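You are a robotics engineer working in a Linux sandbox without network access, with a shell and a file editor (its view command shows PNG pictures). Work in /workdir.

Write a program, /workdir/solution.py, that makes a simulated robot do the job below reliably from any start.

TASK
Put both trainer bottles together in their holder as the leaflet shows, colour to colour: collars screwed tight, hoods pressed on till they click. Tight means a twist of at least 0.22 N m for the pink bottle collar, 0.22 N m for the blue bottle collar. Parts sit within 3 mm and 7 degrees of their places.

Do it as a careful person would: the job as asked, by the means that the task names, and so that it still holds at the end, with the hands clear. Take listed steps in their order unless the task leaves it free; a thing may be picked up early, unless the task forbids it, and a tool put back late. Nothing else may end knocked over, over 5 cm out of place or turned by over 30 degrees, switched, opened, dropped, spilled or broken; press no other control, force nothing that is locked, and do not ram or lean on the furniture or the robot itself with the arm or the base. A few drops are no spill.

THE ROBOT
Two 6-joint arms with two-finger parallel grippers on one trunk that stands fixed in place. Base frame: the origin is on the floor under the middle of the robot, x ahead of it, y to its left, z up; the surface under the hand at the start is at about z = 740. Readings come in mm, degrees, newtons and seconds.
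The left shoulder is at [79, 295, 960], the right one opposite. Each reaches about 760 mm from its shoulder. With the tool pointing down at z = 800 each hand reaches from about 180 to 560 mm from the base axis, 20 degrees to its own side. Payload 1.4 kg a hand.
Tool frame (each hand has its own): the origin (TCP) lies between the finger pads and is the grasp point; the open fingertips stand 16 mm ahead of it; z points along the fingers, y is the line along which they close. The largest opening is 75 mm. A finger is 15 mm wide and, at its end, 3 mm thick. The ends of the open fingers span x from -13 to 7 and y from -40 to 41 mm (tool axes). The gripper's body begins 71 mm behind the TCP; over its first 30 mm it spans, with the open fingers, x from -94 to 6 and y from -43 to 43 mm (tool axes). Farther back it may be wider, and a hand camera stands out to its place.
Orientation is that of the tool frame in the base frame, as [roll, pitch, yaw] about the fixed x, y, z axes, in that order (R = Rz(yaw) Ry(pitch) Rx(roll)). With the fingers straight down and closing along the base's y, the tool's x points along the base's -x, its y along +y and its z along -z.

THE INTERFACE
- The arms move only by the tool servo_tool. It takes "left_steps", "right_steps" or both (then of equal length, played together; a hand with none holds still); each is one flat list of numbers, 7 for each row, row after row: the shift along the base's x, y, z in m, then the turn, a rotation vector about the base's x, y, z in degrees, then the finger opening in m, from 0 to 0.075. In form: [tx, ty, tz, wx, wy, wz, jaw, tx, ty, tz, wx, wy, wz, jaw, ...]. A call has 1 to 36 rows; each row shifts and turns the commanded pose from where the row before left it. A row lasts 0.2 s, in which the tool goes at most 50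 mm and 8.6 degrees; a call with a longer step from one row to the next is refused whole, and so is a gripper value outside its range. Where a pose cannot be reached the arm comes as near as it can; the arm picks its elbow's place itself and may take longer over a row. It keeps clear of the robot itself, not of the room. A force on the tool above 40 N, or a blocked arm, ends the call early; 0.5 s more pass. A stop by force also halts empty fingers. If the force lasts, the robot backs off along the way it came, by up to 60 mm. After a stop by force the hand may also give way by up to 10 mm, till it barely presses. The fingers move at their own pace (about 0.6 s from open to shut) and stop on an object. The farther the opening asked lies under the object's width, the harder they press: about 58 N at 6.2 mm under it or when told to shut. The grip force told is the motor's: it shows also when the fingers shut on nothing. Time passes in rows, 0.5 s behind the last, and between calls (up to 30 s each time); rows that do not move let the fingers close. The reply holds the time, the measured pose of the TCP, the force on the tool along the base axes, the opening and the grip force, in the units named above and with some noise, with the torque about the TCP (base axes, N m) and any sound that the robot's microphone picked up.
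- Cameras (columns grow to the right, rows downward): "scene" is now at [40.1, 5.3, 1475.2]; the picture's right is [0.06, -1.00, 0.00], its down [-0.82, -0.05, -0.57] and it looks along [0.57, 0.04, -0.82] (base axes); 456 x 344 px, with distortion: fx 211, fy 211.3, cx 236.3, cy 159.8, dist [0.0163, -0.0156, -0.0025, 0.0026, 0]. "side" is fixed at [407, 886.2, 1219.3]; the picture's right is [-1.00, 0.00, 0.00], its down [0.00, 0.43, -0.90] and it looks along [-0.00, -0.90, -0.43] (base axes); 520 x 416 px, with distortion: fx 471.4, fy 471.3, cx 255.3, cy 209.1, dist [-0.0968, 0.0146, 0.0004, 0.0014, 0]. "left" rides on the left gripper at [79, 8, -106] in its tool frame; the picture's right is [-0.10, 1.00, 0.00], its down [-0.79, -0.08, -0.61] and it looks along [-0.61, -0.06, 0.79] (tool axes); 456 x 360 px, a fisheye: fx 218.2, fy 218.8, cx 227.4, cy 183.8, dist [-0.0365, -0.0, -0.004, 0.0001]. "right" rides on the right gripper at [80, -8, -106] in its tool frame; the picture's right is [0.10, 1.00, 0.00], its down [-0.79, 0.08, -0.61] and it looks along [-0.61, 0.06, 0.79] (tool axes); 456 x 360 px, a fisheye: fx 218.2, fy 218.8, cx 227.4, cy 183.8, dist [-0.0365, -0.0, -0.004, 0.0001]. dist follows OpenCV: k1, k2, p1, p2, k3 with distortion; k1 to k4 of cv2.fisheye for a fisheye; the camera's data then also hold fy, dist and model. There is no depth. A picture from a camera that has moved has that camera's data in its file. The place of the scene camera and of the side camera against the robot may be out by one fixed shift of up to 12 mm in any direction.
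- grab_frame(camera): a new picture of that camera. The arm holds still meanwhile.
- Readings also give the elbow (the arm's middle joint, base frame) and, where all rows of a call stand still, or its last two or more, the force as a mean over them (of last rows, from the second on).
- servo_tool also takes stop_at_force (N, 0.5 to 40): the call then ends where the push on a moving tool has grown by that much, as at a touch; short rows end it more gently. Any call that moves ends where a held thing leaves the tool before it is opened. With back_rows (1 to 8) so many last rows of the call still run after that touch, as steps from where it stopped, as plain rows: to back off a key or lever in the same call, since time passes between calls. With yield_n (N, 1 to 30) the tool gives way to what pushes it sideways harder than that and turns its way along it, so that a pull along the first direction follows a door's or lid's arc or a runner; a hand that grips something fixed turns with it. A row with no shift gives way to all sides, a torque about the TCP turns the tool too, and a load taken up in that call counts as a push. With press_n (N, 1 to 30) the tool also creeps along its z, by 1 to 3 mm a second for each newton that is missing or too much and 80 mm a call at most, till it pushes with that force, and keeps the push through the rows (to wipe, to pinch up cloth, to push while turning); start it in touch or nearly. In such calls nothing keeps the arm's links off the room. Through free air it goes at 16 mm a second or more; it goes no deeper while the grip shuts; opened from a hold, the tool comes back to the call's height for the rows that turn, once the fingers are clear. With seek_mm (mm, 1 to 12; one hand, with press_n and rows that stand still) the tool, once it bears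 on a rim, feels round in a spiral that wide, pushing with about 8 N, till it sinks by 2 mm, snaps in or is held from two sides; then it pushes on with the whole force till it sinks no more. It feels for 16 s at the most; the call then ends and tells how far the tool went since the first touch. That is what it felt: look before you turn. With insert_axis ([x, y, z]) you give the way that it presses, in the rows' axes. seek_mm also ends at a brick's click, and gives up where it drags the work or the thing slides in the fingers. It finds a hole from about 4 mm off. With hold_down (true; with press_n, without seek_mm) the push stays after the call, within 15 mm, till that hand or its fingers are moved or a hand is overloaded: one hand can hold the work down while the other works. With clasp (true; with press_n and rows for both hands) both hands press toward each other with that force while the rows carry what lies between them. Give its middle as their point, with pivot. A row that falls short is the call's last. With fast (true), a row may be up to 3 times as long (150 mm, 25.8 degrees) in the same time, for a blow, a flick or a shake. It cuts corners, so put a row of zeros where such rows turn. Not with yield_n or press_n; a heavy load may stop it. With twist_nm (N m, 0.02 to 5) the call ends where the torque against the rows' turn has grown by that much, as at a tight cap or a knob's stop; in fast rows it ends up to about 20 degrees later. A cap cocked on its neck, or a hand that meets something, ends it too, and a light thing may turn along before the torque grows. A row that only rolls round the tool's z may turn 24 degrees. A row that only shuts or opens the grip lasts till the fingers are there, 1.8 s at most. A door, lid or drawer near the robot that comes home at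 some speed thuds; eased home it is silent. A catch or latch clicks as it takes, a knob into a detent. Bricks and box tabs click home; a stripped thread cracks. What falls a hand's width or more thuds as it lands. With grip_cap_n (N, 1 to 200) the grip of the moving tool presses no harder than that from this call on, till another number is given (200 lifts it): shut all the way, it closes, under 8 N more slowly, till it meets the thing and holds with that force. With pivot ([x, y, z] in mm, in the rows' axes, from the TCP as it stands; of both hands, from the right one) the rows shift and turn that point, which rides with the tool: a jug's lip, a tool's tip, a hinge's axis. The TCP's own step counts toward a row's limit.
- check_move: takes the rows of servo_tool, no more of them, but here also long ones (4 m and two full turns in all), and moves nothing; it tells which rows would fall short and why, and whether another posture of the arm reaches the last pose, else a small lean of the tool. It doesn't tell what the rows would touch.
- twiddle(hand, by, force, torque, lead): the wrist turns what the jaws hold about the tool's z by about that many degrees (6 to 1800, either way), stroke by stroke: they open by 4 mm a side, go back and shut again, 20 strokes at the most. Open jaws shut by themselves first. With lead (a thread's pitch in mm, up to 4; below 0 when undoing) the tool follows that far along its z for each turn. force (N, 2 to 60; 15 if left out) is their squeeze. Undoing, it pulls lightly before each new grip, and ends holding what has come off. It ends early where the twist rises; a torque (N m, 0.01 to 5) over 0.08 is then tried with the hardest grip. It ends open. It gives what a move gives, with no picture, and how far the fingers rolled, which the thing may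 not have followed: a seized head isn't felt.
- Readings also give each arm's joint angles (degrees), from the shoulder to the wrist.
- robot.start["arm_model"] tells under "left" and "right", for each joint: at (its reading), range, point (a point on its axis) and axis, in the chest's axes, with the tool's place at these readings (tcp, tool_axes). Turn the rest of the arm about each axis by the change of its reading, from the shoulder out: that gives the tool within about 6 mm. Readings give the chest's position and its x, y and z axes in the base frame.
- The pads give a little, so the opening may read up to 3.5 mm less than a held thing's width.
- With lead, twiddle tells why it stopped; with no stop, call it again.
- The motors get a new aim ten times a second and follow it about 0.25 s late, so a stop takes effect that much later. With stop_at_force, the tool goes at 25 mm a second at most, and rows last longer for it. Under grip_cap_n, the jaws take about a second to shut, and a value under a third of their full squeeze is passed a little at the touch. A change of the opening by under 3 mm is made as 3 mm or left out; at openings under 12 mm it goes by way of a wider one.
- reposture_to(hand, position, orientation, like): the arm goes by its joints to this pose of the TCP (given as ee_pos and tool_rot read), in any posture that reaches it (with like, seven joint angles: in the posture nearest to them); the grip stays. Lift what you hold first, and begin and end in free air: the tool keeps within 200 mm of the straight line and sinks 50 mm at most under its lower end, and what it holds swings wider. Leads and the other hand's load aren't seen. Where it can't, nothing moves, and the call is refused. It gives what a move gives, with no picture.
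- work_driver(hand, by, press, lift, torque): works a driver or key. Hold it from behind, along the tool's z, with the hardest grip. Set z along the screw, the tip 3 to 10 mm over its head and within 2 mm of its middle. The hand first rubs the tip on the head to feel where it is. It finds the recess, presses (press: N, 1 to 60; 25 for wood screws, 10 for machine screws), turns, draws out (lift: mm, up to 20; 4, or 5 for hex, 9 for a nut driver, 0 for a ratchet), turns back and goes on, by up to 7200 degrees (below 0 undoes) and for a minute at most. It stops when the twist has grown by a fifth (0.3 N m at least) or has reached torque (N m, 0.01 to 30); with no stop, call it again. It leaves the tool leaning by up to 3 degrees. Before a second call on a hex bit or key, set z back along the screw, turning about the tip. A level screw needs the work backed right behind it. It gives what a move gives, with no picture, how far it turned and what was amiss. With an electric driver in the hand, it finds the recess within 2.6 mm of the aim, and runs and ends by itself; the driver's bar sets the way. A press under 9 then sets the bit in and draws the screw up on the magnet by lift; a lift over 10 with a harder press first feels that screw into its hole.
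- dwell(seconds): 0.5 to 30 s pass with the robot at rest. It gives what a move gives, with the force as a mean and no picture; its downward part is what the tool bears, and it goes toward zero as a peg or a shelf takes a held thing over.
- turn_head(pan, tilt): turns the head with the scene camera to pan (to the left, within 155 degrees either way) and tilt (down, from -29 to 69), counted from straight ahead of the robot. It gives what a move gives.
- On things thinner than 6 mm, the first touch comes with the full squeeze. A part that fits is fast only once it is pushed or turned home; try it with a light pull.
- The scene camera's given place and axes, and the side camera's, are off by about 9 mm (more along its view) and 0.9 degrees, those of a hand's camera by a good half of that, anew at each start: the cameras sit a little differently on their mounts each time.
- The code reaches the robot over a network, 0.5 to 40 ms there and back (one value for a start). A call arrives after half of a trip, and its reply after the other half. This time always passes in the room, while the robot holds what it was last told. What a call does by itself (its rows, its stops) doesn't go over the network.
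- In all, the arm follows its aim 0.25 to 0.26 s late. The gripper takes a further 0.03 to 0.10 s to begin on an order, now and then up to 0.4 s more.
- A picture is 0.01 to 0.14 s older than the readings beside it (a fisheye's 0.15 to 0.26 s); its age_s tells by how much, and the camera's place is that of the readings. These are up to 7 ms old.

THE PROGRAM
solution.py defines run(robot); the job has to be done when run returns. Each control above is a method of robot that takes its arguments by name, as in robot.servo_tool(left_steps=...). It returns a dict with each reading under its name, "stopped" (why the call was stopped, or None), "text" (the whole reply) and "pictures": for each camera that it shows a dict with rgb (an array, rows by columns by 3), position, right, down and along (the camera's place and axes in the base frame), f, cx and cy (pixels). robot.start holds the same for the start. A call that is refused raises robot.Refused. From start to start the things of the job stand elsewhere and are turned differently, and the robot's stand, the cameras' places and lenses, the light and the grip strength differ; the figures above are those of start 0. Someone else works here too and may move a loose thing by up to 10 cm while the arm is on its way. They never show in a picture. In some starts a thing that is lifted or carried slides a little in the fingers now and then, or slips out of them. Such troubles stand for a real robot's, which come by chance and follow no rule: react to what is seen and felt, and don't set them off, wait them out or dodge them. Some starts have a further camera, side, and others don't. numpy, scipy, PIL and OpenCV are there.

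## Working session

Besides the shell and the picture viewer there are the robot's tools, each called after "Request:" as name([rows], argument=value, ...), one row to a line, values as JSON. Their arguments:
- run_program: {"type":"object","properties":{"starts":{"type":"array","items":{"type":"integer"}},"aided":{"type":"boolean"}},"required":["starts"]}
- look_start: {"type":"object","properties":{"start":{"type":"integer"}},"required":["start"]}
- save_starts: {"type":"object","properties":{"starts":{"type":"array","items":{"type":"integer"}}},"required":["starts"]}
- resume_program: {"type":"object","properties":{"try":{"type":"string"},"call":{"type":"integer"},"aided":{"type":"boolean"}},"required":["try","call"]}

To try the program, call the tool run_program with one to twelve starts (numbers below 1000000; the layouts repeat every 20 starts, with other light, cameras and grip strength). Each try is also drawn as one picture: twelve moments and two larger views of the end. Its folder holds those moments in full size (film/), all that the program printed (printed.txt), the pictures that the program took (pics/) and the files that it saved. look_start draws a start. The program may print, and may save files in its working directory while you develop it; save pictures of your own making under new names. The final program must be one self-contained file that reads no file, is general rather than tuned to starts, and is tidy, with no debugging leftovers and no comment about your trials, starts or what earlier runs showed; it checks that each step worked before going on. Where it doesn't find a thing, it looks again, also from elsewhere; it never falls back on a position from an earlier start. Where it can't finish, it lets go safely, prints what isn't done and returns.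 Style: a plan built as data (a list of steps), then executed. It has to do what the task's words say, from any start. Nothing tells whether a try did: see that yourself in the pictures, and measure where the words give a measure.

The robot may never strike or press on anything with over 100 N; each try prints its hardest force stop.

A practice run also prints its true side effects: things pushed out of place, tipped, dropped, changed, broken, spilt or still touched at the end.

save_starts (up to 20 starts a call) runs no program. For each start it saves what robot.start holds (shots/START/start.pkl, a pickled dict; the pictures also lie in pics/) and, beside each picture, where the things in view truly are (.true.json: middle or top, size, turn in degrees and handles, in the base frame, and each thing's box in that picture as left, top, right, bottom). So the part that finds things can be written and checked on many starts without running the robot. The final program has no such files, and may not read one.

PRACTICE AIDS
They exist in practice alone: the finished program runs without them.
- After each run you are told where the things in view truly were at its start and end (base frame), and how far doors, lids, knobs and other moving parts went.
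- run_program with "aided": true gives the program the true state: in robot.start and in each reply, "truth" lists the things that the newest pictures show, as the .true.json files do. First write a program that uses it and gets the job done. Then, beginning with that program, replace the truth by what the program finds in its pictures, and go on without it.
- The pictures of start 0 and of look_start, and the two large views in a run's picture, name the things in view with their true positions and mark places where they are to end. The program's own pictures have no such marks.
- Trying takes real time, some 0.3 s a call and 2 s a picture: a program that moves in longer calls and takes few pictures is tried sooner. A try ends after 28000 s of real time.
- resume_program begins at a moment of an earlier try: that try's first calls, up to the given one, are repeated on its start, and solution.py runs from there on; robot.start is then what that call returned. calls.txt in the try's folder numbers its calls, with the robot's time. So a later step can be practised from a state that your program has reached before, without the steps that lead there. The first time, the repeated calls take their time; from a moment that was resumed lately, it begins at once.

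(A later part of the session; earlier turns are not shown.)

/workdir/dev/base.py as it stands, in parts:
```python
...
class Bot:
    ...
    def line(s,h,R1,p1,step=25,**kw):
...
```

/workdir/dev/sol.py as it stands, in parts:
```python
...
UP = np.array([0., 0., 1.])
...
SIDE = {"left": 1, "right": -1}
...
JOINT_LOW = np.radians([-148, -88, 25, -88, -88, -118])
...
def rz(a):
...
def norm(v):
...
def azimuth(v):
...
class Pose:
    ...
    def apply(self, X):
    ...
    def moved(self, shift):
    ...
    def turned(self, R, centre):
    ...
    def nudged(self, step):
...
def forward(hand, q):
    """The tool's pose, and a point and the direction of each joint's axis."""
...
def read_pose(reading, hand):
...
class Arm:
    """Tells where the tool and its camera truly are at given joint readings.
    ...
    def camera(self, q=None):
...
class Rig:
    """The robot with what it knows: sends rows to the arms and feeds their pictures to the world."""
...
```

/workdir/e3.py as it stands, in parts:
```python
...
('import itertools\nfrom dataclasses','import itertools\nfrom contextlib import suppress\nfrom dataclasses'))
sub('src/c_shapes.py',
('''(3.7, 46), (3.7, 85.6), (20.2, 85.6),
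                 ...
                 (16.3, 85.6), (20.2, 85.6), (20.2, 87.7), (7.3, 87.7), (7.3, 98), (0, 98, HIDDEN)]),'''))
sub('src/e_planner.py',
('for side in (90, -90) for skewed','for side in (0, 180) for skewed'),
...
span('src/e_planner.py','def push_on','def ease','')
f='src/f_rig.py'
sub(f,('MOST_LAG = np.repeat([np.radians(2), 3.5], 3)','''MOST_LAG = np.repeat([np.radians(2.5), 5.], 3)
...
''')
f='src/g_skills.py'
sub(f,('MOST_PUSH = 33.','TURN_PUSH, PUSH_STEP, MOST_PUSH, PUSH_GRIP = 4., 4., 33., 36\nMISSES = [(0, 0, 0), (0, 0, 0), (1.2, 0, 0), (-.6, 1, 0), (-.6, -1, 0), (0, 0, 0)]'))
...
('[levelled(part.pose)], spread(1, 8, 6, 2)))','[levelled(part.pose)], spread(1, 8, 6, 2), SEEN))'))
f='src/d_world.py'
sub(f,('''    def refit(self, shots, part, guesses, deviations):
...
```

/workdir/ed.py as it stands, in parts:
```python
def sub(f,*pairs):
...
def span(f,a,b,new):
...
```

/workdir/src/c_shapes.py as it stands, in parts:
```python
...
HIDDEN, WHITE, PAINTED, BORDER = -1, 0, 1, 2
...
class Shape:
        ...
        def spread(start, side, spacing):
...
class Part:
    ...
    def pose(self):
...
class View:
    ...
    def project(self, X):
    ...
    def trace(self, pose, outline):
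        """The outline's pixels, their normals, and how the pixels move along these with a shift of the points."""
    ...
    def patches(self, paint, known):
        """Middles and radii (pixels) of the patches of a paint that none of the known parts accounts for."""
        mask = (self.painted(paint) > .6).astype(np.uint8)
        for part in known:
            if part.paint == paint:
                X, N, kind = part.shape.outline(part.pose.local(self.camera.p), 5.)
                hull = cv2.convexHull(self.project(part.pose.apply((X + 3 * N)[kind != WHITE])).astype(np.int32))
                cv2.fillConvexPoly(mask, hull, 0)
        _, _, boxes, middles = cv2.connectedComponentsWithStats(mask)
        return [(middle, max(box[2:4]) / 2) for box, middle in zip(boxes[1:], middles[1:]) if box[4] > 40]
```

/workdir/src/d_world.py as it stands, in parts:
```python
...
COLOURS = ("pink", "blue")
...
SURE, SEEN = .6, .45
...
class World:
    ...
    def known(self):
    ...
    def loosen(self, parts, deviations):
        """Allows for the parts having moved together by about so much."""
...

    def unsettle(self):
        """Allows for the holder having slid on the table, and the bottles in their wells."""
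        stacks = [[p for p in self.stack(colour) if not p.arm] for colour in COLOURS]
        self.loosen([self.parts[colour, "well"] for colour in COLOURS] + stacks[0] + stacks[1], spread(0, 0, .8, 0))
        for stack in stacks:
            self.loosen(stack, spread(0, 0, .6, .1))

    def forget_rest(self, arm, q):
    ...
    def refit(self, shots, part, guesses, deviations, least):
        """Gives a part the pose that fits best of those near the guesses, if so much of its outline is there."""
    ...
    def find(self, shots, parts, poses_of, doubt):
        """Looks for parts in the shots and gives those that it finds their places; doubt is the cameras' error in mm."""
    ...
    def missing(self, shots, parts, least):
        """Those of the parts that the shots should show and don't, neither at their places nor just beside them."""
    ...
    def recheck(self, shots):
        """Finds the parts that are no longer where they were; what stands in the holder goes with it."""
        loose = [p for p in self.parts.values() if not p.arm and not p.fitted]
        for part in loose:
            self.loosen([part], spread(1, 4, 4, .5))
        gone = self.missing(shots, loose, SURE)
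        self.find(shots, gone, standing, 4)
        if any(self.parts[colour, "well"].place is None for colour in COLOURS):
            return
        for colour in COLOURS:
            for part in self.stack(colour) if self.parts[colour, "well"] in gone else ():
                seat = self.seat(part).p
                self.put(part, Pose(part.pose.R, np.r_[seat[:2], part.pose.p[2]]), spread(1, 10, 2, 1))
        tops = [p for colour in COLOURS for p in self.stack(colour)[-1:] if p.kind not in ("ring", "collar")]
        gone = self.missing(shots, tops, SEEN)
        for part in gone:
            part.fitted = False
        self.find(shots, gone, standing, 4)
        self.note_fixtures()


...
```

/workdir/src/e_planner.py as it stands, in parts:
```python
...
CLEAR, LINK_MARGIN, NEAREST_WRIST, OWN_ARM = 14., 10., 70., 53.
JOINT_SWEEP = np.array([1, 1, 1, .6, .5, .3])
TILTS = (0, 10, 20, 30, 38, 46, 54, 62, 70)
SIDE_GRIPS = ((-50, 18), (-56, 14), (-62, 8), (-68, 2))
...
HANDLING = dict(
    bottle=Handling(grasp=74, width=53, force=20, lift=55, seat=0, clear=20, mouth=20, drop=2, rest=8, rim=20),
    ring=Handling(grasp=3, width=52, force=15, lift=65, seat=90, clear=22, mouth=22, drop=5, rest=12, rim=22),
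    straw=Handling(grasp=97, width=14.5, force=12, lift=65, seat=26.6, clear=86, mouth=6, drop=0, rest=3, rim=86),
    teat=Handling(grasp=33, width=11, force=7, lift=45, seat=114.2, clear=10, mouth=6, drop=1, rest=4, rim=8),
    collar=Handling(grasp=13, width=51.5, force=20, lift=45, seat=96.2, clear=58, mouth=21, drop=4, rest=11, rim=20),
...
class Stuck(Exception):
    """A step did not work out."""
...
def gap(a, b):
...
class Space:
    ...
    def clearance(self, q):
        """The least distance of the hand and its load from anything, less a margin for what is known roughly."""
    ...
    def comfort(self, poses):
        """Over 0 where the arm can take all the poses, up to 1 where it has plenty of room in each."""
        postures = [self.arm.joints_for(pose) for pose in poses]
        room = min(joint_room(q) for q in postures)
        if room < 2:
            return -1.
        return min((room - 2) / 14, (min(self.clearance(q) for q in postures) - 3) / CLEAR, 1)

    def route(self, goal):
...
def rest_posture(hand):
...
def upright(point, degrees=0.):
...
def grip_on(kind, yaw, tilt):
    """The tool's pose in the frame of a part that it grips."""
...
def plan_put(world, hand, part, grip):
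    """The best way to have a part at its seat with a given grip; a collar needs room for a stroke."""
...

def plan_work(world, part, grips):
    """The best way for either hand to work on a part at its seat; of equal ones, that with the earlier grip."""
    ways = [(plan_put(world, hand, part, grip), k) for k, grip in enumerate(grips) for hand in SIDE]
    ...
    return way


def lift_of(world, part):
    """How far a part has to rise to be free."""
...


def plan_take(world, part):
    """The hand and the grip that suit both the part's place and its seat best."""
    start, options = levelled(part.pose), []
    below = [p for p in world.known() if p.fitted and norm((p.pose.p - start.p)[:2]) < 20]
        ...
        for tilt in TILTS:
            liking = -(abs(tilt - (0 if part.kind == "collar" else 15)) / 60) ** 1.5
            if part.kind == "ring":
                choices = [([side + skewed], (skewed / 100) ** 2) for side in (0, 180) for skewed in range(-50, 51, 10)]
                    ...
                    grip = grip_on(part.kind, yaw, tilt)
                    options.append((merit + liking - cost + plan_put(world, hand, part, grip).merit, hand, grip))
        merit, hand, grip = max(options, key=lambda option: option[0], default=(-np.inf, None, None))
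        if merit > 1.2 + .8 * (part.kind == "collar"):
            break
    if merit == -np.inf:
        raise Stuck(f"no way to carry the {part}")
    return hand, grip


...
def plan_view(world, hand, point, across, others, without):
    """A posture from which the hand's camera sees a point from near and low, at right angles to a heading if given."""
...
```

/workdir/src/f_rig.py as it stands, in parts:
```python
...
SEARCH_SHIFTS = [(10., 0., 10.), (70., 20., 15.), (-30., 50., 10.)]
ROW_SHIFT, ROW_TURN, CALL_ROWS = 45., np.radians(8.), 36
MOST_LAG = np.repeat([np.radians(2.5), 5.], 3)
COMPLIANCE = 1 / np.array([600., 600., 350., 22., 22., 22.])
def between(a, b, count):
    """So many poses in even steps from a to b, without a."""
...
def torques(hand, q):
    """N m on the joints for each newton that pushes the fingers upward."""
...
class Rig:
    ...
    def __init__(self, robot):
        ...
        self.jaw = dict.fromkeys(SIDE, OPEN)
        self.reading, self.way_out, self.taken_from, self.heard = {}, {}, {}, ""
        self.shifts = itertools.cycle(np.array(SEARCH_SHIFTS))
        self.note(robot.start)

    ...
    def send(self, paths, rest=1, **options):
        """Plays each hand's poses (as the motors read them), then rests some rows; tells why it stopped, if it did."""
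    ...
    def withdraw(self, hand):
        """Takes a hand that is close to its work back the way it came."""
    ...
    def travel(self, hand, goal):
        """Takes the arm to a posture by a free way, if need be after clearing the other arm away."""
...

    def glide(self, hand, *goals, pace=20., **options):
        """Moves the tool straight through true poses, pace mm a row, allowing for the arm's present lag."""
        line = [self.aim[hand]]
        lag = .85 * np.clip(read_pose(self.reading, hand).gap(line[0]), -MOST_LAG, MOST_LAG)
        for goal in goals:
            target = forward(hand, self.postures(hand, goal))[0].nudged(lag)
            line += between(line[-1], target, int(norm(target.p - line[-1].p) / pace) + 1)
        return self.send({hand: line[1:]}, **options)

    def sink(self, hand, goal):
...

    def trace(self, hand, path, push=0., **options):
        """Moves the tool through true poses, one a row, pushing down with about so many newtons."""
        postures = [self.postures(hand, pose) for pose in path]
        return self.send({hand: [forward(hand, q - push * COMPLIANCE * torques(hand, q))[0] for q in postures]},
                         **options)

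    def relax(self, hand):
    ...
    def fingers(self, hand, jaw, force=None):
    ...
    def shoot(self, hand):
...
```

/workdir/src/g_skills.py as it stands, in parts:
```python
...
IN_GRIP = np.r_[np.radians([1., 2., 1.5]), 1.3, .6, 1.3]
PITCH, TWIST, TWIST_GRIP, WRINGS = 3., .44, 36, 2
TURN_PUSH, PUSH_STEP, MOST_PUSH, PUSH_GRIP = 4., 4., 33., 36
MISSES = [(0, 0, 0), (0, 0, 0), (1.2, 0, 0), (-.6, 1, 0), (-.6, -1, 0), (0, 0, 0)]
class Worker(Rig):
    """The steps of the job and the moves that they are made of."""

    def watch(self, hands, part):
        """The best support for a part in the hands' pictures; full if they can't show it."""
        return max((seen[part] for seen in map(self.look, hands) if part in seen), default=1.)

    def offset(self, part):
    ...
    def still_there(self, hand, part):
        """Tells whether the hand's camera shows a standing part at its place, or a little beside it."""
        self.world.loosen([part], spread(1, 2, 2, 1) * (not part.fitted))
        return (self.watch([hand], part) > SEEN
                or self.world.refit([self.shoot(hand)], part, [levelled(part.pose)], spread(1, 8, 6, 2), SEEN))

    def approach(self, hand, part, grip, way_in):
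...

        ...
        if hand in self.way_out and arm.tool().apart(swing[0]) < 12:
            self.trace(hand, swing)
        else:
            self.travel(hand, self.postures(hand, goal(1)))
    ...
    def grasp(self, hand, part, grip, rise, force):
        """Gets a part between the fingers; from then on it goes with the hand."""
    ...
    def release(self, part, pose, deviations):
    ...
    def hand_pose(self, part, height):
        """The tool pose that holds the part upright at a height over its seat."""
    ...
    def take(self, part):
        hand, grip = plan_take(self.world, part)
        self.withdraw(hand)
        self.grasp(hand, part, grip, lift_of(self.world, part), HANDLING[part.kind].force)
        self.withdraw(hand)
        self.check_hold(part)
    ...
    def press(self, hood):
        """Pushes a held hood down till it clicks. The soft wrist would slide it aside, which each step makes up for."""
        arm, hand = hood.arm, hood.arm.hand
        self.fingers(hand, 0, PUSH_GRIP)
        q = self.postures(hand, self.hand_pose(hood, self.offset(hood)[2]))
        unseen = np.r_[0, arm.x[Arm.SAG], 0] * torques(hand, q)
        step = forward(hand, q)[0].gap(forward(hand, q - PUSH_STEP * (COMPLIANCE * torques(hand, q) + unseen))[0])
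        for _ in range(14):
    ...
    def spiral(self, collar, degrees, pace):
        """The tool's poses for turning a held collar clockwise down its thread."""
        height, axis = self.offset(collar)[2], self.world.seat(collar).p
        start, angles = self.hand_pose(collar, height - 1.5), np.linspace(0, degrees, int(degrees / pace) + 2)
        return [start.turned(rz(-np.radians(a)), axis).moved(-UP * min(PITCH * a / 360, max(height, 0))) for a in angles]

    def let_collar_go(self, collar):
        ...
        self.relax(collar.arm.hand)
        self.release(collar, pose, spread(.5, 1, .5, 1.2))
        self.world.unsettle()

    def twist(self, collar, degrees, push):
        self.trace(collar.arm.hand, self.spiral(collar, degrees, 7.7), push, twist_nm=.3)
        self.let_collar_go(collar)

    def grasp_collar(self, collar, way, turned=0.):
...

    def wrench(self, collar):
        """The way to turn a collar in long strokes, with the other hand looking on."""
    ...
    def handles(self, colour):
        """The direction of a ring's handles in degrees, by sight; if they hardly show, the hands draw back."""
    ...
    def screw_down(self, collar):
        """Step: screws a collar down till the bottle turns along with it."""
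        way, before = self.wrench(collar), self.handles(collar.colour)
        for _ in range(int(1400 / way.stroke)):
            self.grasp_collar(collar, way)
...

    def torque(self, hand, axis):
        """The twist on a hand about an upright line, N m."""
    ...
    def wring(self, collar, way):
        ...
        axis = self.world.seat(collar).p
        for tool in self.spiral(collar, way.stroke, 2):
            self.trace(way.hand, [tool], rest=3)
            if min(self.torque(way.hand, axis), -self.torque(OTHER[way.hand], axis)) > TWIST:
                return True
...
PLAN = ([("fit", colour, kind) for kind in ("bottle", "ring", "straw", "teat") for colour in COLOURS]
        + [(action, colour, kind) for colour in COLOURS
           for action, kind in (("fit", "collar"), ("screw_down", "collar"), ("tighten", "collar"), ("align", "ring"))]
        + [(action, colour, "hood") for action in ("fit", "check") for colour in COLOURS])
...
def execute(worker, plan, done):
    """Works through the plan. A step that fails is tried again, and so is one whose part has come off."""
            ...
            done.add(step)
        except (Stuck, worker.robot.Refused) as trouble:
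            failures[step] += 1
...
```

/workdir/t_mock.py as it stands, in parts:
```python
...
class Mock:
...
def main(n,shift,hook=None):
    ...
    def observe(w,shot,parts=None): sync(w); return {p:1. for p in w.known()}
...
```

```bash
cd /workdir && cp -r src /tmp/src_015 && python3 - <<'EOF'
from ed import *
sub('src/c_shapes.py',
("""                hull = cv2.convexHull(self.project(part.pose.apply((X + 3 * N)[kind != WHITE])).astype(np.int32))
                cv2.fillConvexPoly(mask, hull, 0)
""","""                pixels = self.project(part.pose.apply((X + 3 * N)[kind != WHITE])).astype(np.int32)
                if len(pixels):
                    cv2.fillConvexPoly(mask, cv2.convexHull(pixels), 0)
"""))
sub('src/d_world.py',
("""    def unsettle(self):
        \"\"\"Allows for the holder having slid on the table, and the bottles in their wells.\"\"\"
        stacks = [[p for p in self.stack(colour) if not p.arm] for colour in COLOURS]
        self.loosen([self.parts[colour, "well"] for colour in COLOURS] + stacks[0] + stacks[1], spread(0, 0, .8, 0))
        for stack in stacks:
            self.loosen(stack, spread(0, 0, .6, .1))
""","""    def unsettle(self, slide=.8):
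        \"\"\"Allows for the holder having slid on the table by about so many mm, and the bottles in their wells.\"\"\"
        halves = [[self.parts[colour, "well"]] + [p for p in self.stack(colour) if not p.arm] for colour in COLOURS]
        self.loosen(halves[0] + halves[1], spread(0, 0, slide, 0))
        for half in halves:
            self.loosen(half, spread(0, 0, slide / 2, 0))
            self.loosen(half[1:], spread(0, 0, .6, .1))
"""),
("""        gone = self.missing(shots, loose, SURE)
        self.find(shots, gone, standing, 4)
""","""        self.find(shots, self.missing(shots, loose, SURE), standing, 4)
"""),
("""            for part in self.stack(colour) if self.parts[colour, "well"] in gone else ():
""","""            for part in self.stack(colour):
"""),
("""        tops = [p for colour in COLOURS for p in self.stack(colour)[-1:]""","""        tops = [p for colour in COLOURS for p in self.stack(colour)[-1:]"""),
)
sub('src/e_planner.py',
("""        return min((room - 2) / 14, (min(self.clearance(q) for q in postures) - 3) / CLEAR, 1)
""","""        elbow = min(q[2] for q in postures) - JOINT_LOW[2]
        return min((room - 2) / 14, (elbow / EASY_ELBOW) ** 2, (min(map(self.clearance, postures)) - 3) / CLEAR, 1)
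"""),
("""JOINT_SWEEP = np.array([1, 1, 1, .6, .5, .3])
""","""JOINT_SWEEP, EASY_ELBOW = np.array([1, 1, 1, .6, .5, .3]), np.radians(34.)
"""),
("""def plan_take(world, part):
    \"\"\"The hand and the grip that suit both the part's place and its seat best.\"\"\"
""","""def plan_take(world, part, tried):
    \"\"\"The hand, tilt and grip that suit the part's place and its seat best, rather not a hand and tilt tried before.\"\"\"
"""),
("""            liking = -(abs(tilt - (0 if part.kind == "collar" else 15)) / 60) ** 1.5
""","""            liking = -(abs(tilt - (0 if part.kind == "collar" else 15)) / 60) ** 1.5 - .3 * tried.count((hand, tilt))
"""),
("""                    options.append((merit + liking - cost + plan_put(world, hand, part, grip).merit, hand, grip))
        merit, hand, grip = max(options, key=lambda option: option[0], default=(-np.inf, None, None))
""","""                    options.append((merit + liking - cost + plan_put(world, hand, part, grip).merit, (hand, tilt, grip)))
        merit, best = max(options, key=lambda option: option[0], default=(-np.inf, None))
"""),
("""        raise Stuck(f"no way to carry the {part}")
    return hand, grip
""","""        raise Stuck(f"no way to carry the {part}")
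    return best
"""))
sub('src/f_rig.py',
("""        self.reading, self.way_out, self.taken_from, self.heard = {}, {}, {}, ""
""","""        self.reading, self.way_out, self.taken_from, self.heard = {}, {}, {}, ""
        self.tried = {part: [] for part in self.world.parts.values()}
"""),
("""        line = [self.aim[hand]]
        lag = .85 * np.clip(read_pose(self.reading, hand).gap(line[0]), -MOST_LAG, MOST_LAG)
        for goal in goals:
            target = forward(hand, self.postures(hand, goal))[0].nudged(lag)
            line += between(line[-1], target, int(norm(target.p - line[-1].p) / pace) + 1)
        return self.send({hand: line[1:]}, **options)
""","""        line, lag, q = [self.aim[hand]], self.lag(hand), self.arms[hand].q
        for goal in goals:
            q, last = self.postures(hand, goal), q
            target = forward(hand, q)[0].nudged(lag)
            line += between(line[-1], target, int(max(norm(target.p - line[-1].p) / pace, abs(q - last).max() / .07)) + 1)
        return self.send({hand: line[1:]}, **options)
"""),
("""    def glide(self, hand, *goals""","""    def lag(self, hand):
        \"\"\"By how much the command has to lie beyond the tool, as far as that will last.\"\"\"
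        return .85 * np.clip(read_pose(self.reading, hand).gap(self.aim[hand]), -MOST_LAG, MOST_LAG)

    def glide(self, hand, *goals"""),
("""    def trace(self, hand, path, push=0., **options):
        \"\"\"Moves the tool through true poses, one a row, pushing down with about so many newtons.\"\"\"
        postures = [self.postures(hand, pose) for pose in path]
        return self.send({hand: [forward(hand, q - push * COMPLIANCE * torques(hand, q))[0] for q in postures]},
                         **options)
""","""    def give(self, hand):
        \"\"\"How far the joints give to a torque without their readings showing it.\"\"\"
        return np.r_[0, self.arms[hand].x[Arm.SAG], 0]

    def bear(self, hand, stretches, push, **options):
        \"\"\"Moves a hand that grips its work through stretches of true poses, one a row, pushing down with so many N.

        After each stretch it corrects the push by what it feels, and yields why it was stopped, if it was.
        \"\"\"
        lag, more = self.lag(hand), 0.
        for stretch in stretches:
            sag = (push + more) * COMPLIANCE + push * self.give(hand)
            postures = [self.postures(hand, pose) for pose in stretch]
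            rows = [forward(hand, q - sag * torques(hand, q))[0].nudged(lag) for q in postures]
            yield self.send({hand: rows}, **options)
            more = np.clip(more + .6 * (push - self.reading[hand + "_contact_force"][2]), -5, 8)
"""))
sub('src/g_skills.py',
("""TURN_PUSH, PUSH_STEP, MOST_PUSH, PUSH_GRIP = 4., 4., 33., 36""","""TURN_PUSH, PUSH_STEP, MOST_PUSH, PUSH_GRIP = 9., 4., 33., 36"""),
("""    def watch(self, hands, part):
        \"\"\"The best support for a part in the hands' pictures; full if they can't show it.\"\"\"
        return max((seen[part] for seen in map(self.look, hands) if part in seen), default=1.)
""","""    def watch(self, hands, *parts):
        \"\"\"The best support for one of the parts in the hands' pictures; full if they can't show any.\"\"\"
        return max((seen[part] for seen in map(self.look, hands) for part in parts if part in seen), default=1.)
"""),
("""        \"\"\"Tells whether the hand's camera shows a standing part at its place, or a little beside it.\"\"\"
        self.world.loosen([part], spread(1, 2, 2, 1) * (not part.fitted))
""","""        \"\"\"Tells whether the hand's camera shows a standing part (or its stack) at its place, or a little beside it.\"\"\"
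        if part.fitted:
            return self.watch([hand], *self.world.stack(part.colour)) > SURE
        self.world.loosen([part], spread(1, 2, 2, 1))
"""),
("""            self.trace(hand, swing)
""","""            self.glide(hand, *swing, pace=ROW_SHIFT)
"""),
("""        hand, grip = plan_take(self.world, part)
        self.withdraw(hand)
        self.grasp(hand, part, grip, lift_of(self.world, part), HANDLING[part.kind].force)
""","""        hand, tilt, grip = plan_take(self.world, part, self.tried[part])
        self.withdraw(hand)
        self.grasp(hand, part, grip, lift_of(self.world, part), HANDLING[part.kind].force)
        self.tried[part].append((hand, tilt))
"""),
("""        arm, hand = hood.arm, hood.arm.hand
        self.fingers(hand, 0, PUSH_GRIP)""","""        hand = hood.arm.hand
        self.fingers(hand, 0, PUSH_GRIP)"""),
("""        unseen = np.r_[0, arm.x[Arm.SAG], 0] * torques(hand, q)
""","""        unseen = self.give(hand) * torques(hand, q)
"""),
("""        start, angles = self.hand_pose(collar, height - 1.5), np.linspace(0, degrees, int(degrees / pace) + 2)
        return [start.turned(rz(-np.radians(a)), axis).moved(-UP * min(PITCH * a / 360, max(height, 0))) for a in angles]
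""","""        start, angles = self.hand_pose(collar, height), np.linspace(0, degrees, int(degrees / pace) + 2)
        return [start.turned(rz(-np.radians(a)), axis).moved(-UP * np.clip(height, 0, PITCH * a / 360)) for a in angles]
"""),
("""        self.release(collar, pose, spread(.5, 1, .5, 1.2))
        self.world.unsettle()
""","""        self.release(collar, pose, spread(.5, 1, .5, 1.2))
        self.world.unsettle(2)
"""),
("""        self.trace(collar.arm.hand, self.spiral(collar, degrees, 7.7), push, twist_nm=.3)
        self.let_collar_go(collar)
""","""        \"\"\"Turns a held collar and lets it go; the push keeps the bottle from turning while the thread runs freely.\"\"\"
        path = self.spiral(collar, degrees, 7.7)
        stretches = [path[:2]] + [path[k:k + 7] for k in range(2, len(path), 7)]
        any(self.bear(collar.arm.hand, stretches, push, twist_nm=.3))
        self.let_collar_go(collar)
"""),
("""        for tool in self.spiral(collar, way.stroke, 2):
            self.trace(way.hand, [tool], rest=3)
""","""        for _ in self.bear(way.hand, [[tool] for tool in self.spiral(collar, way.stroke, 1.5)], WRING_PUSH, rest=3):
"""),
("""PITCH, TWIST, TWIST_GRIP, WRINGS = 3., .44, 36, 2""","""PITCH, TWIST, TWIST_GRIP, WRING_PUSH, WRINGS = 3., .48, 36, 6., 2"""),
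)
span('src/g_skills.py','    def wrench(self, collar):','    def torque(self','''    def handles(self, colour, hand):
        """The direction of a ring's handles in degrees, by sight; if they hardly show, a hand looks from elsewhere."""
        world, ring = self.world, self.world.parts[colour, "ring"]
        for attempt, least in enumerate((SURE, SURE, SEEN)):
            if attempt:
                seat, stack = world.seat(ring).p, [world.parts[colour, "well"], *world.stack(colour)]
                sight = np.degrees(azimuth(seat - self.arms[hand].camera().p))
                post = plan_view(world, hand, seat - 20 * UP, sight, None, stack)
                self.travel(hand, rest_posture(hand) if post is None else post)
            shots = [self.shoot(either) for either in SIDE]
            for shot in shots:
                world.observe(shot, [part for part in world.known() if part is not ring])
            guesses = [upright(world.seat(ring).p, degrees) for degrees in range(0, 180, 6)]
            if world.refit(shots, ring, guesses, spread(1, 6, 1.5, 1.5), least):
                for shot in shots:
                    world.observe(shot, [ring])
                return np.degrees(ring.pose.yaw)
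        raise Stuck(f"the handles of the {ring} don't show")

    def screw_down(self, collar):
        """Step: screws a collar down till the bottle turns along with it."""
        way = plan_strokes(self.world, collar)
        self.post(way, collar)
        before = self.handles(collar.colour, way.hand)
        for _ in range(int(1400 / way.stroke)):
            self.grasp_collar(collar, way)
            self.twist(collar, way.stroke, TURN_PUSH)
            after = self.handles(collar.colour, way.hand)
            if (before - after + 15) % 180 - 15 > .7 * way.stroke and self.offset(collar)[2] < 2:
                return
            before = after
        if self.offset(collar)[2] > 2:
            raise Stuck(f"the {collar} does not go down its thread")

    def turn_bottle(self, collar, direction, tolerance):
        """Turns a bottle by its collar, always the tightening way, till the handles point in a direction (degrees)."""
        way = plan_strokes(self.world, collar)
        for stroke in range(12):
            error = (self.handles(collar.colour, way.hand) - direction + tolerance) % 180 - tolerance
            if error < tolerance:
                return
            if not stroke:
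                self.post(way, collar)
            turn = min(error, way.stroke)
            self.grasp_collar(collar, way, (way.stroke - turn) / 2)
            self.twist(collar, turn, 2)
        raise Stuck(f"the {collar.colour} bottle does not turn as it should")

''')
sub('src/g_skills.py',("        self.wrench(collar)\n","        self.post(plan_strokes(self.world, collar), collar)\n"))
span('src/e_planner.py','def plan_work(','def lift_of','''def plan_strokes(world, collar):
    """The best way for either hand to turn a collar in long strokes; of equal ones, the more upright."""
    ways = [(plan_put(world, hand, collar, grip_on("collar", 0, tilt)), tilt) for tilt in TILTS for hand in SIDE]
    way, _ = max(ways, key=lambda option: option[0].merit - option[1] / 220)
    if way.merit == -np.inf:
        raise Stuck(f"no way to get at the {collar}")
    return way


''')
span('src/g_skills.py','        except (Stuck, worker.robot.Refused) as trouble:',None,'''        except Exception as trouble:
            failures[step] += 1
            print(f"{action} {colour} {kind}: {trouble}")


def run(robot):
    worker, done = Worker(robot), set()
    for phase in (worker.survey, lambda: execute(worker, PLAN, done), worker.finish):
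        try:
            phase()
        except Exception as trouble:
            print(f"Held up: {trouble}")
    left = [" ".join(step).replace("_", " ") for step in PLAN if step not in done]
    print("Not done: " + ", ".join(left) if left else "Both bottles are put together.")
''')
EOF
grep -n "trace(\|plan_work\|wrench" src/*.py; cat t_all.sh; cat t_mock.py
```

```text
src/c_shapes.py:233:    def trace(self, pose, outline):
src/c_shapes.py:265:        U, n, G = self.trace(pose, outline)
src/c_shapes.py:281:        U, n, _ = (v[outline[2] != WHITE] for v in self.trace(pose, outline))
src/d_world.py:146:                doubt = np.sqrt(np.trace(J @ self.cov @ J.T)) * view.lens.f[0] / distance
cd /workdir; rm -rf /tmp/mock; mkdir -p /tmp/mock; export OMP_NUM_THREADS=1 OPENBLAS_NUM_THREADS=1
(seq 0 19 | xargs -P2 -I{} sh -c 'python3 t_mock.py {} > /tmp/mock/{}.txt 2>&1'); for i in $(seq 0 19); do sed 's/np.float64//g;s/array//g' /tmp/mock/$i.txt | grep -v "^Both" | tail -6 | tr '\n' ' ' | cut -c1-400; echo; done
"""Kinematic mock with perfect sight: python3 t_mock.py layout [dx dy] [-v]"""
import sys,os,pickle,time,traceback; sys.path.insert(0,'/workdir'); sys.path.insert(0,'/workdir/dev')
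import numpy as np, sol as S, tl
from sol import *
from tools import truth_poses
from scipy.spatial.transform import Rotation
V='-v' in sys.argv; R='-r' in sys.argv; os.makedirs('/tmp/mockpics',exist_ok=True)
COL=dict(pink=(225,120,140),blue=(50,110,185),green=(70,170,100),yellow=(225,185,90),white=(232,232,230),dark=(30,30,30))
class Mock:
    class Refused(Exception): pass
    def __init__(s,n,shift):
        s.start=pickle.load(open(f'/workdir/shots/{n}/start.pkl','rb')); s.pose={h:read_pose(s.start,h) for h in SIDE}; s.jaw={h:75 for h in SIDE}; s.t=0; s.calls=0; s.pics=0
        tp=truth_poses(tl.truth(n)); s.T={k:sorted(v,key=lambda t:-t.p[1]*(1 if k[0]=='pink' else -1))[0] for k,v in tp.items()}
        for c in COLOURS: s.T[c,'well']=s.T[c,'well'].moved(np.r_[shift,0])
        s.arm={h:Arm(h,s.start) for h in SIDE}; s.held={h:None for h in SIDE}; s.left=dict(pink=430.,blue=700.); s.wind=dict.fromkeys(COLOURS,0.); s.on=set(); s.heard=None; s.snapped=set(); s.push=dict.fromkeys(SIDE,0); s.worst=(99,)
        s.cmd=dict(s.pose); s.pen=(0,); s.side=0; s.peak=dict.fromkeys(COLOURS,0.); s.discs=[Pose(np.eye(3),s.T[c,'ring'].p) for c in COLOURS]
    def tool(s,h): return s.arm[h].tool(inverse(h,s.pose[h]))
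    def seat(s,k): return s.T[k[0],'well'].p+UP*(PLATE+HANDLING[k[1]].seat)
    def reply(s):
        r=dict(stopped=None,time_s=s.t,text='',heard=s.heard); s.heard=None
        for h,p in s.pose.items():
            q=np.degrees(inverse(h,p)); g=SIDE[h]; k=s.held[h] and s.held[h][0]
            r.update({h+'_ee_pos':list(p.p),h+'_tool_rot':list(Rotation.from_matrix(p.R).as_euler('xyz',degrees=True)),h+'_joint angles':[-g*q[0],q[1],0,q[2],q[3],90-g*q[4],-g*q[5]],
              h+'_gripper_width':HANDLING[k[1]].width-1 if k else s.jaw[h],h+'_grip_force':15*bool(k),h+'_contact_force':[0,0,s.push[h]],h+'_wrist_torque':[0,0,s.wind[k[0]]*(1 if k[1]=='collar' else -1) if k else 0]})
        return r
    def row(s,h,r):
        before=s.tool(h); s.pose[h]=s.cmd[h]=s.cmd[h].nudged(np.r_[np.radians(r[3:6]),r[:3]*1000]); s.jaw[h]=r[6]*1000
        q=inverse(h,s.pose[h]); assert joint_room(q)>-4.5,('unreachable row',h,q)
        tool=s.tool(h); s.push[h]=0
        if s.held[h] and s.held[h][0][1] in ('hood','collar') and norm((s.T[s.held[h][0]].p-s.seat(s.held[h][0]))[:2])<3 and s.T[s.held[h][0]].p[2]<s.seat(s.held[h][0])[2]+7:
            k,place=s.held[h]; c=k[0]; t,pts,ax=forward(h,q); Jt=np.cross(ax,t.apply(PINCH)-pts)/1000
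            at=lambda F:(s.arm[h].tool(q+COMPLIANCE*(Jt@F))@place).p
            A=np.array([at(e)-at(0*e) for e in np.eye(3)]).T
            for _ in range(2):
                floor=s.seat(k)+UP*(s.left[c]/120 if k[1]=='collar' else 3*(c not in s.snapped))
                F=np.linalg.solve(A+.15*np.diag([1,1,0]),floor-at(np.zeros(3)))
                if F[2]<0: F=np.r_[np.linalg.solve(A[:2,:2]+.15*np.eye(2),(floor-at(np.zeros(3)))[:2]),0]
                if k[1]=='hood' and F[2]>17 and c not in s.snapped: s.snapped.add(c); s.heard='snap'
            s.side=max(s.side,round(norm(F[:2]),1)); s.push[h]=F[2]; s.pose[h]=forward(h,q+COMPLIANCE*(Jt@F))[0]; tool=s.tool(h)
        B=np.array([(x,side*(max(s.jaw[h],HANDLING[s.held[h][0][1]].width if s.held[h] else 0)/2+y),z) for side in (1,-1) for z in np.arange(15,-60,-3.) for x in np.linspace(FINGER_FRONT,np.interp(z,*FINGER_BACK),5) for y in (0.8,np.interp(z,*FINGER_THICKNESS))])
        for k,P in s.T.items():
            if not(s.held[h] and s.held[h][0]==k) and s.jaw[h]>=s.was[h] and s.jaw[h]>12 or s.held[h] and s.held[h][0]!=k:
                if norm(P.p-tool.p)<250:
                    X=P.local(tool.apply(B)); n=int((SHAPES[k[1]].solid(X)>0).sum())
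                    if n: s.pen=max(s.pen,(n,k,s.calls))
        if s.held[h]:
            k,place=s.held[h]; c=k[0]
            if s.jaw[h]>HANDLING[k[1]].width:
                s.held[h]=None; s.wind[c]=0
                if norm((s.T[k].p-s.seat(k))[:2])<3:
                    s.on.add(k); s.T[k]=Pose(rz(s.T[k].yaw),s.seat(k)+UP*(s.left[c]/120*(k[1]=='collar')+3*(k[1]=='hood' and c not in s.snapped)))
            elif k[1]=='collar' and norm((s.T[k].p-s.seat(k))[:2])<3 and s.T[k].p[2]<s.seat(k)[2]+7:
                d=-np.degrees(before.gap(tool)[2]); used=min(max(d,0),s.left[c]); s.left[c]-=used; d-=used
                if s.held[OTHER[h]]: s.wind[c]+=d/30; s.peak[c]=max(s.peak[c],s.wind[c])
                else:
                    assert d>-.5 or s.peak[c]>.22,('unscrews',d)
                    for kk in ('bottle','ring'): s.T[c,kk]=Pose(rz(-np.radians(d))@s.T[c,kk].R,s.T[c,kk].p)
                s.T[k]=Pose(rz(s.T[k].yaw),s.seat(k)+UP*s.left[c]/120)
            elif k not in s.on or k[1]!='bottle': s.T[k]=tool@place
        else:
            for k,P in s.T.items():
                if k[1]!='well' and s.jaw[h]<HANDLING[k[1]].width and s.was[h]>HANDLING[k[1]].width:
                    d=P.local(tool.apply(PINCH))
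                    if norm(d[:2])<3 and abs(d[2]-HANDLING[k[1]].grasp+9*(k[1]=='bottle'))<(11 if k[1]=='bottle' else 3): s.held[h]=k,tool.inverse()@P
        s.was=dict(s.jaw)
    was=dict(left=75,right=75)
    def servo_tool(s,**kw):
        rows={h:np.reshape(kw[h+'_steps'],(-1,7)) for h in SIDE if h+'_steps' in kw}; n=len(next(iter(rows.values()))); assert 0<n<=36
        for i in range(n):
            for h,R in rows.items():
                assert np.linalg.norm(R[i,:3])<=.05 and np.linalg.norm(R[i,3:6])<=8.6,R[i]
                s.row(h,R[i])
            B=[np.r_[placed(s.tool(h),gripper_balls(max(s.jaw[h],53*bool(s.held[h])))),link_balls(s.arm[h],inverse(h,s.pose[h]))] for h in SIDE]
            s.worst=min(s.worst,(round(gap(*B),1),s.calls))
        s.t+=n*.2+.5; s.calls+=1
        return s.reply()
    cache={}
    def grab_frame(s,camera):
        s.pics+=1; s.t+=.3; s.calls+=1
        if not R: return dict(pictures={camera:s.start['pictures'][camera]})
        arm=s.arm[camera]; cam=s.tool(camera)@arm.mount(); lens=arm.lens; rep=s.reply(); width=lambda h:rep[h+'_gripper_width']
        if camera not in s.cache: v,u=np.indices(lens.size); s.cache[camera]=lens.rays(np.c_[u.ravel(),v.ravel()].astype(float))
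        local=s.cache[camera]; rays=local@cam.R.T; key=camera,round(width(camera))
        if key not in s.cache:
            m=arm.gripper_mask(key[1],3).ravel(); d=np.full(len(rays),np.inf); d[m]=first_hit(Gripper(key[1]),Pose(np.eye(3),np.zeros(3)),arm.mount().p,local[m]@arm.mount().R.T)[0]; s.cache[key]=d
        depth=s.cache[key].copy(); im=np.where(np.isfinite(depth)[:,None],np.float32([30,30,30]),np.float32([170,172,165]))
        things=[(Gripper(width(OTHER[camera])),s.tool(OTHER[camera]),'dark')]+[(DISC,P,'white') for P in s.discs]
        for k,P in s.T.items():
            part=Part(k[1],k[0],P)
            for h in SIDE:
                if s.held[h] and s.held[h][0]==k: s.arm[h].jaw=width(h); part.arm=s.arm[h]; part.place=s.held[h][1]
            things.append((part.shape,P,part.paint))
        for shape,P,paint in things:
            d,what=first_hit(shape,P,cam.p,rays); k=np.nonzero(d<depth)[0]; depth[k]=d[k]; im[k]=COL[paint]
            if shape is SHAPES['bottle']: z=P.local(cam.p+rays[k]*d[k,None])[:,2]; im[k[(z<66.4)|(z>78.6)]]=COL['white']
        im=cv2.GaussianBlur(im.reshape(*lens.size,3),(0,0),.7)+np.random.default_rng(s.pics).normal(0,1.5,(*lens.size,3))
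        im=np.clip(im,0,255).astype(np.uint8); cv2.imwrite(f'/tmp/mockpics/{s.calls:04d}.png',im[::-1,::-1,::-1]) if V else 0
        return dict(pictures={camera:dict(rgb=im)})
def main(n,shift,hook=None):
    os.chdir('/workdir'); m=Mock(n,shift)
    def sync(w):
        for k,p in w.parts.items():
            T=m.T[k]
            if p.place is not None and k[1]!='ring' and T.lean<15: T=Pose(T.R@rz(p.pose.yaw-T.yaw),T.p)
            p.place=p.arm.tool().inverse()@T if p.arm else T
    def observe(w,shot,parts=None): sync(w); return {p:1. for p in w.known()}
    def survey(s):
        s.tour(np.zeros(3)); sync(s.world); s.world.note_fixtures()
    def calib(w,shots): w.cov[:54,:54]=np.diag(np.r_[Arm.SPREAD,Arm.SPREAD]**2)*np.diag(np.tile(np.r_[np.full(21,.01),np.ones(6)],2))
    if R: S.World.calibrate=calib
    else: S.Rig.survey=survey; S.World.observe=observe; S.World.refit=lambda w,*a:(sync(w),True)[1]; S.World.find=lambda w,*a:sync(w)
    if hook: hook(m)
    for name in ('fit','screw_down','tighten','align','check'):
        def wrapd(f,name=name):
            def g(s,part):
                t,c=m.t,time.process_time()
                try: f(s,part)
                except Stuck:
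                    if V: traceback.print_exc()
                    raise
                finally:
                    if V: print(f'  {name} {part}: {m.t-t:.0f} s, cpu {time.process_time()-c:.1f}',m.worst,flush=True)
            return g
        setattr(S.Worker,name,wrapd(getattr(S.Worker,name)))
    t0=time.time(); print('== layout',n,shift,[m.T[c,'well'].p[:2].round() for c in COLOURS],flush=True)
    S.run(m); print('   t',round(m.t),'calls',m.calls,'pics',m.pics,'cpu',round(time.time()-t0),'on',len(m.on),'snap',len(m.snapped),{c:round(v,2) for c,v in m.peak.items()},'ring err',[round(np.degrees(wrap(m.T[c,'ring'].yaw-m.T[c,'well'].yaw,np.pi)),1) for c in COLOURS],'gap',m.worst,'pen',m.pen,'side',m.side,flush=True)
if __name__=='__main__':
    a=[float(v) for v in sys.argv[1:] if v not in('-v','-r')]; main(int(a[0]),a[1:3] or [0,0])
```

```bash
cd /workdir && python3 - <<'EOF'
from ed import *
sub('src/f_rig.py',("""            line += between(line[-1], target, int(max(norm(target.p - line[-1].p) / pace, abs(q - last).max() / .07)) + 1)
""","""            rows = max(norm(target.p - line[-1].p) / pace, abs(q[2] - last[2]) / ROW_ELBOW)
            line += between(line[-1], target, int(rows) + 1)
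"""),("ROW_SHIFT, ROW_TURN, CALL_ROWS = 45., np.radians(8.), 36","ROW_SHIFT, ROW_TURN, ROW_ELBOW, CALL_ROWS = 45., np.radians(8.), np.radians(4.), 36"))
sub('src/g_skills.py',("""        any(self.bear(collar.arm.hand, stretches, push, twist_nm=.3))
""","""        for stopped in self.bear(collar.arm.hand, stretches, push, twist_nm=.3):
            if stopped:
                break
"""))
EOF
python3 build.py && time sh t_all.sh
```

```text
== layout 0 [0, 0] [([472., 134.]), ([490.,   6.])]    t 766 calls 686 pics 280 cpu 30 on 12 snap 2 {'pink': (0.52), 'blue': (0.52)} ring err [(0.0), (2.0)] gap ((17.7), 181) pen (0,) side 5.3 

== layout 1 [0, 0] [([388., 121.]), ([484.,  35.])]    t 788 calls 698 pics 284 cpu 32 on 12 snap 2 {'pink': (0.52), 'blue': (0.52)} ring err [(-0.0), (-0.0)] gap ((17.2), 181) pen (0,) side 6.6 

== layout 2 [0, 0] [([548., -57.]), ([520.,  71.])]    t 799 calls 696 pics 282 cpu 27 on 12 snap 2 {'pink': (0.52), 'blue': (0.53)} ring err [(-0.0), (-0.0)] gap ((15.3), 349) pen (0,) side 7.7 

== layout 3 [0, 0] [([358.,  92.]), ([470.,  27.])]    t 773 calls 681 pics 280 cpu 31 on 12 snap 2 {'pink': (0.52), 'blue': (0.52)} ring err [(-0.0), (0.0)] gap ((15.7), 151) pen (0,) side 5.3 

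== layout 4 [0, 0] [([235.,  41.]), ([365.,  45.])]    t 777 calls 672 pics 276 cpu 43 on 12 snap 2 {'pink': (0.52), 'blue': (0.52)} ring err [(-0.0), (-0.0)] gap ((14.3), 152) pen (0,) side 3.5 

== layout 5 [0, 0] [([457., -38.]), ([ 513., -154.])]    t 773 calls 695 pics 282 cpu 28 on 12 snap 2 {'pink': (0.52), 'blue': (0.52)} ring err [(0.0), (0.0)] gap ((15.0), 206) pen (0,) side 4.9 

== layout 6 [0, 0] [([496.,  59.]), ([366.,  45.])]    t 768 calls 684 pics 279 cpu 34 on 12 snap 2 {'pink': (0.52), 'blue': (0.52)} ring err [(0.0), (-0.0)] gap ((14.3), 207) pen (0,) side 5.4 

== layout 7 [0, 0] [([377.,  -6.]), ([263.,  58.])]    t 789 calls 677 pics 278 cpu 47 on 12 snap 2 {'pink': (0.52), 'blue': (0.52)} ring err [(-0.0), (-0.0)] gap ((18.0), 182) pen (0,) side 3.7 

== layout 8 [0, 0] [([509., -60.]), ([389., -12.])]    t 804 calls 716 pics 290 cpu 35 on 12 snap 2 {'pink': (0.53), 'blue': (0.52)} ring err [(0.0), (0.0)] gap ((17.5), 234) pen (0,) side 5.6 

== layout 9 [0, 0] [([437.,  85.]), ([539., 165.])]    t 786 calls 686 pics 280 cpu 34 on 12 snap 2 {'pink': (0.52), 'blue': (0.52)} ring err [(-0.0), (0.0)] gap ((15.4), 72) pen (0,) side 9.8 

== layout 10 [0, 0] [([399., 114.]), ([389., -16.])]    t 751 calls 676 pics 277 cpu 33 on 12 snap 2 {'pink': (0.52), 'blue': (0.52)} ring err [(0.0), (0.0)] gap ((17.2), 235) pen (0,) side 3.4 

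== layout 11 [0, 0] [([ 339., -110.]), ([435., -24.])]    t 776 calls 685 pics 279 cpu 37 on 12 snap 2 {'pink': (0.52), 'blue': (0.52)} ring err [(-0.0), (0.0)] gap ((15.4), 152) pen (0,) side 5.3 

== layout 12 [0, 0] [([512.,  56.]), ([390., 100.])]    t 783 calls 692 pics 284 cpu 31 on 12 snap 2 {'pink': (0.52), 'blue': (0.52)} ring err [(0.0), (-0.0)] gap ((14.6), 207) pen (0,) side 8.0 

== layout 13 [0, 0] [([414.,  97.]), ([286., 121.])]    t 782 calls 674 pics 276 cpu 42 on 12 snap 2 {'pink': (0.52), 'blue': (0.52)} ring err [(-0.0), (-0.0)] gap ((16.9), 208) pen (0,) side 3.2 

== layout 14 [0, 0] [([306.,  -8.]), ([430.,  30.])]    t 748 calls 662 pics 275 cpu 35 on 12 snap 2 {'pink': (0.52), 'blue': (0.52)} ring err [(-0.0), (0.0)] gap ((13.8), 181) pen (0,) side 5.5 

== layout 15 [0, 0] [([468.,   5.]), ([338.,  -5.])]    t 760 calls 677 pics 279 cpu 34 on 12 snap 2 {'pink': (0.52), 'blue': (0.52)} ring err [(0.0), (-0.0)] gap ((16.8), 151) pen (0,) side 5.2 

== layout 16 [0, 0] [([419.,  61.]), ([549.,  67.])]    t 823 calls 729 pics 294 cpu 32 on 12 snap 2 {'pink': (0.52), 'blue': (0.52)} ring err [(-0.0), (-0.0)] gap ((15.9), 714) pen (0,) side 9.1 

== layout 17 [0, 0] [([278.,  22.]), ([376., -64.])]    t 767 calls 663 pics 274 cpu 42 on 12 snap 2 {'pink': (0.52), 'blue': (0.52)} ring err [(-0.0), (-0.0)] gap ((15.6), 73) pen (0,) side 2.1 

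== layout 18 [0, 0] [([ 487., -128.]), ([471.,   2.])]    t 807 calls 707 pics 285 cpu 31 on 12 snap 2 {'pink': (0.53), 'blue': (0.52)} ring err [(0.0), (-0.0)] gap ((10.5), 344) pen (0,) side 6.6 

== layout 19 [0, 0] [([276., 124.]), ([350.,  18.])]    t 763 calls 668 pics 276 cpu 36 on 12 snap 2 {'pink': (0.52), 'blue': (0.52)} ring err [(-0.0), (-0.0)] gap ((16.7), 618) pen (0,) side 2.5 

real	6m4.493s
user	11m29.613s
sys	0m3.183s
```

```bash
cd /workdir && cat > /tmp/t_side.py <<'EOF'
import sys; sys.path.insert(0,'/workdir'); n=int(sys.argv[1]); sys.argv=['x']
import t_mock as M; from t_mock import *
S.Rig.give=lambda s,h: np.zeros(6)
def hook(m):
    f=m.servo_tool
    def g(**kw):
        m.side=0; r=f(**kw)
        if m.side>2.5: print(m.calls,'side',m.side,{h:round(float(v),1) for h,v in m.push.items()},[k for k in kw if 'steps' not in k],[v[0] for v in m.held.values() if v])
        return r
    m.servo_tool=g
M.main(n,[0,0],hook)
EOF
python3 /tmp/t_side.py 9 | tail -30
```

```text
== layout 9 [0, 0] [array([437.,  85.]), array([539., 165.])]
436 side 2.6 {'left': 11.3, 'right': 0.0} ['twist_nm'] [('blue', 'collar')]
663 side 6.7 {'left': 8.8, 'right': 0.0} ['stop_at_force'] [('blue', 'hood')]
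664 side 9.8 {'left': 13.3, 'right': 0.0} ['stop_at_force'] [('blue', 'hood')]
667 side 9.8 {'left': 13.3, 'right': 0.0} ['grip_cap_n'] [('blue', 'hood')]
668 side 8.9 {'left': 9.5, 'right': 0.0} [] [('blue', 'hood')]
Both bottles are put together.
   t 784 calls 685 pics 280 cpu 33 on 12 snap 2 {'pink': np.float64(0.52), 'blue': np.float64(0.52)} ring err [np.float64(-0.0), np.float64(-0.0)] gap (np.float64(15.4), 72) pen (0,) side 0
```

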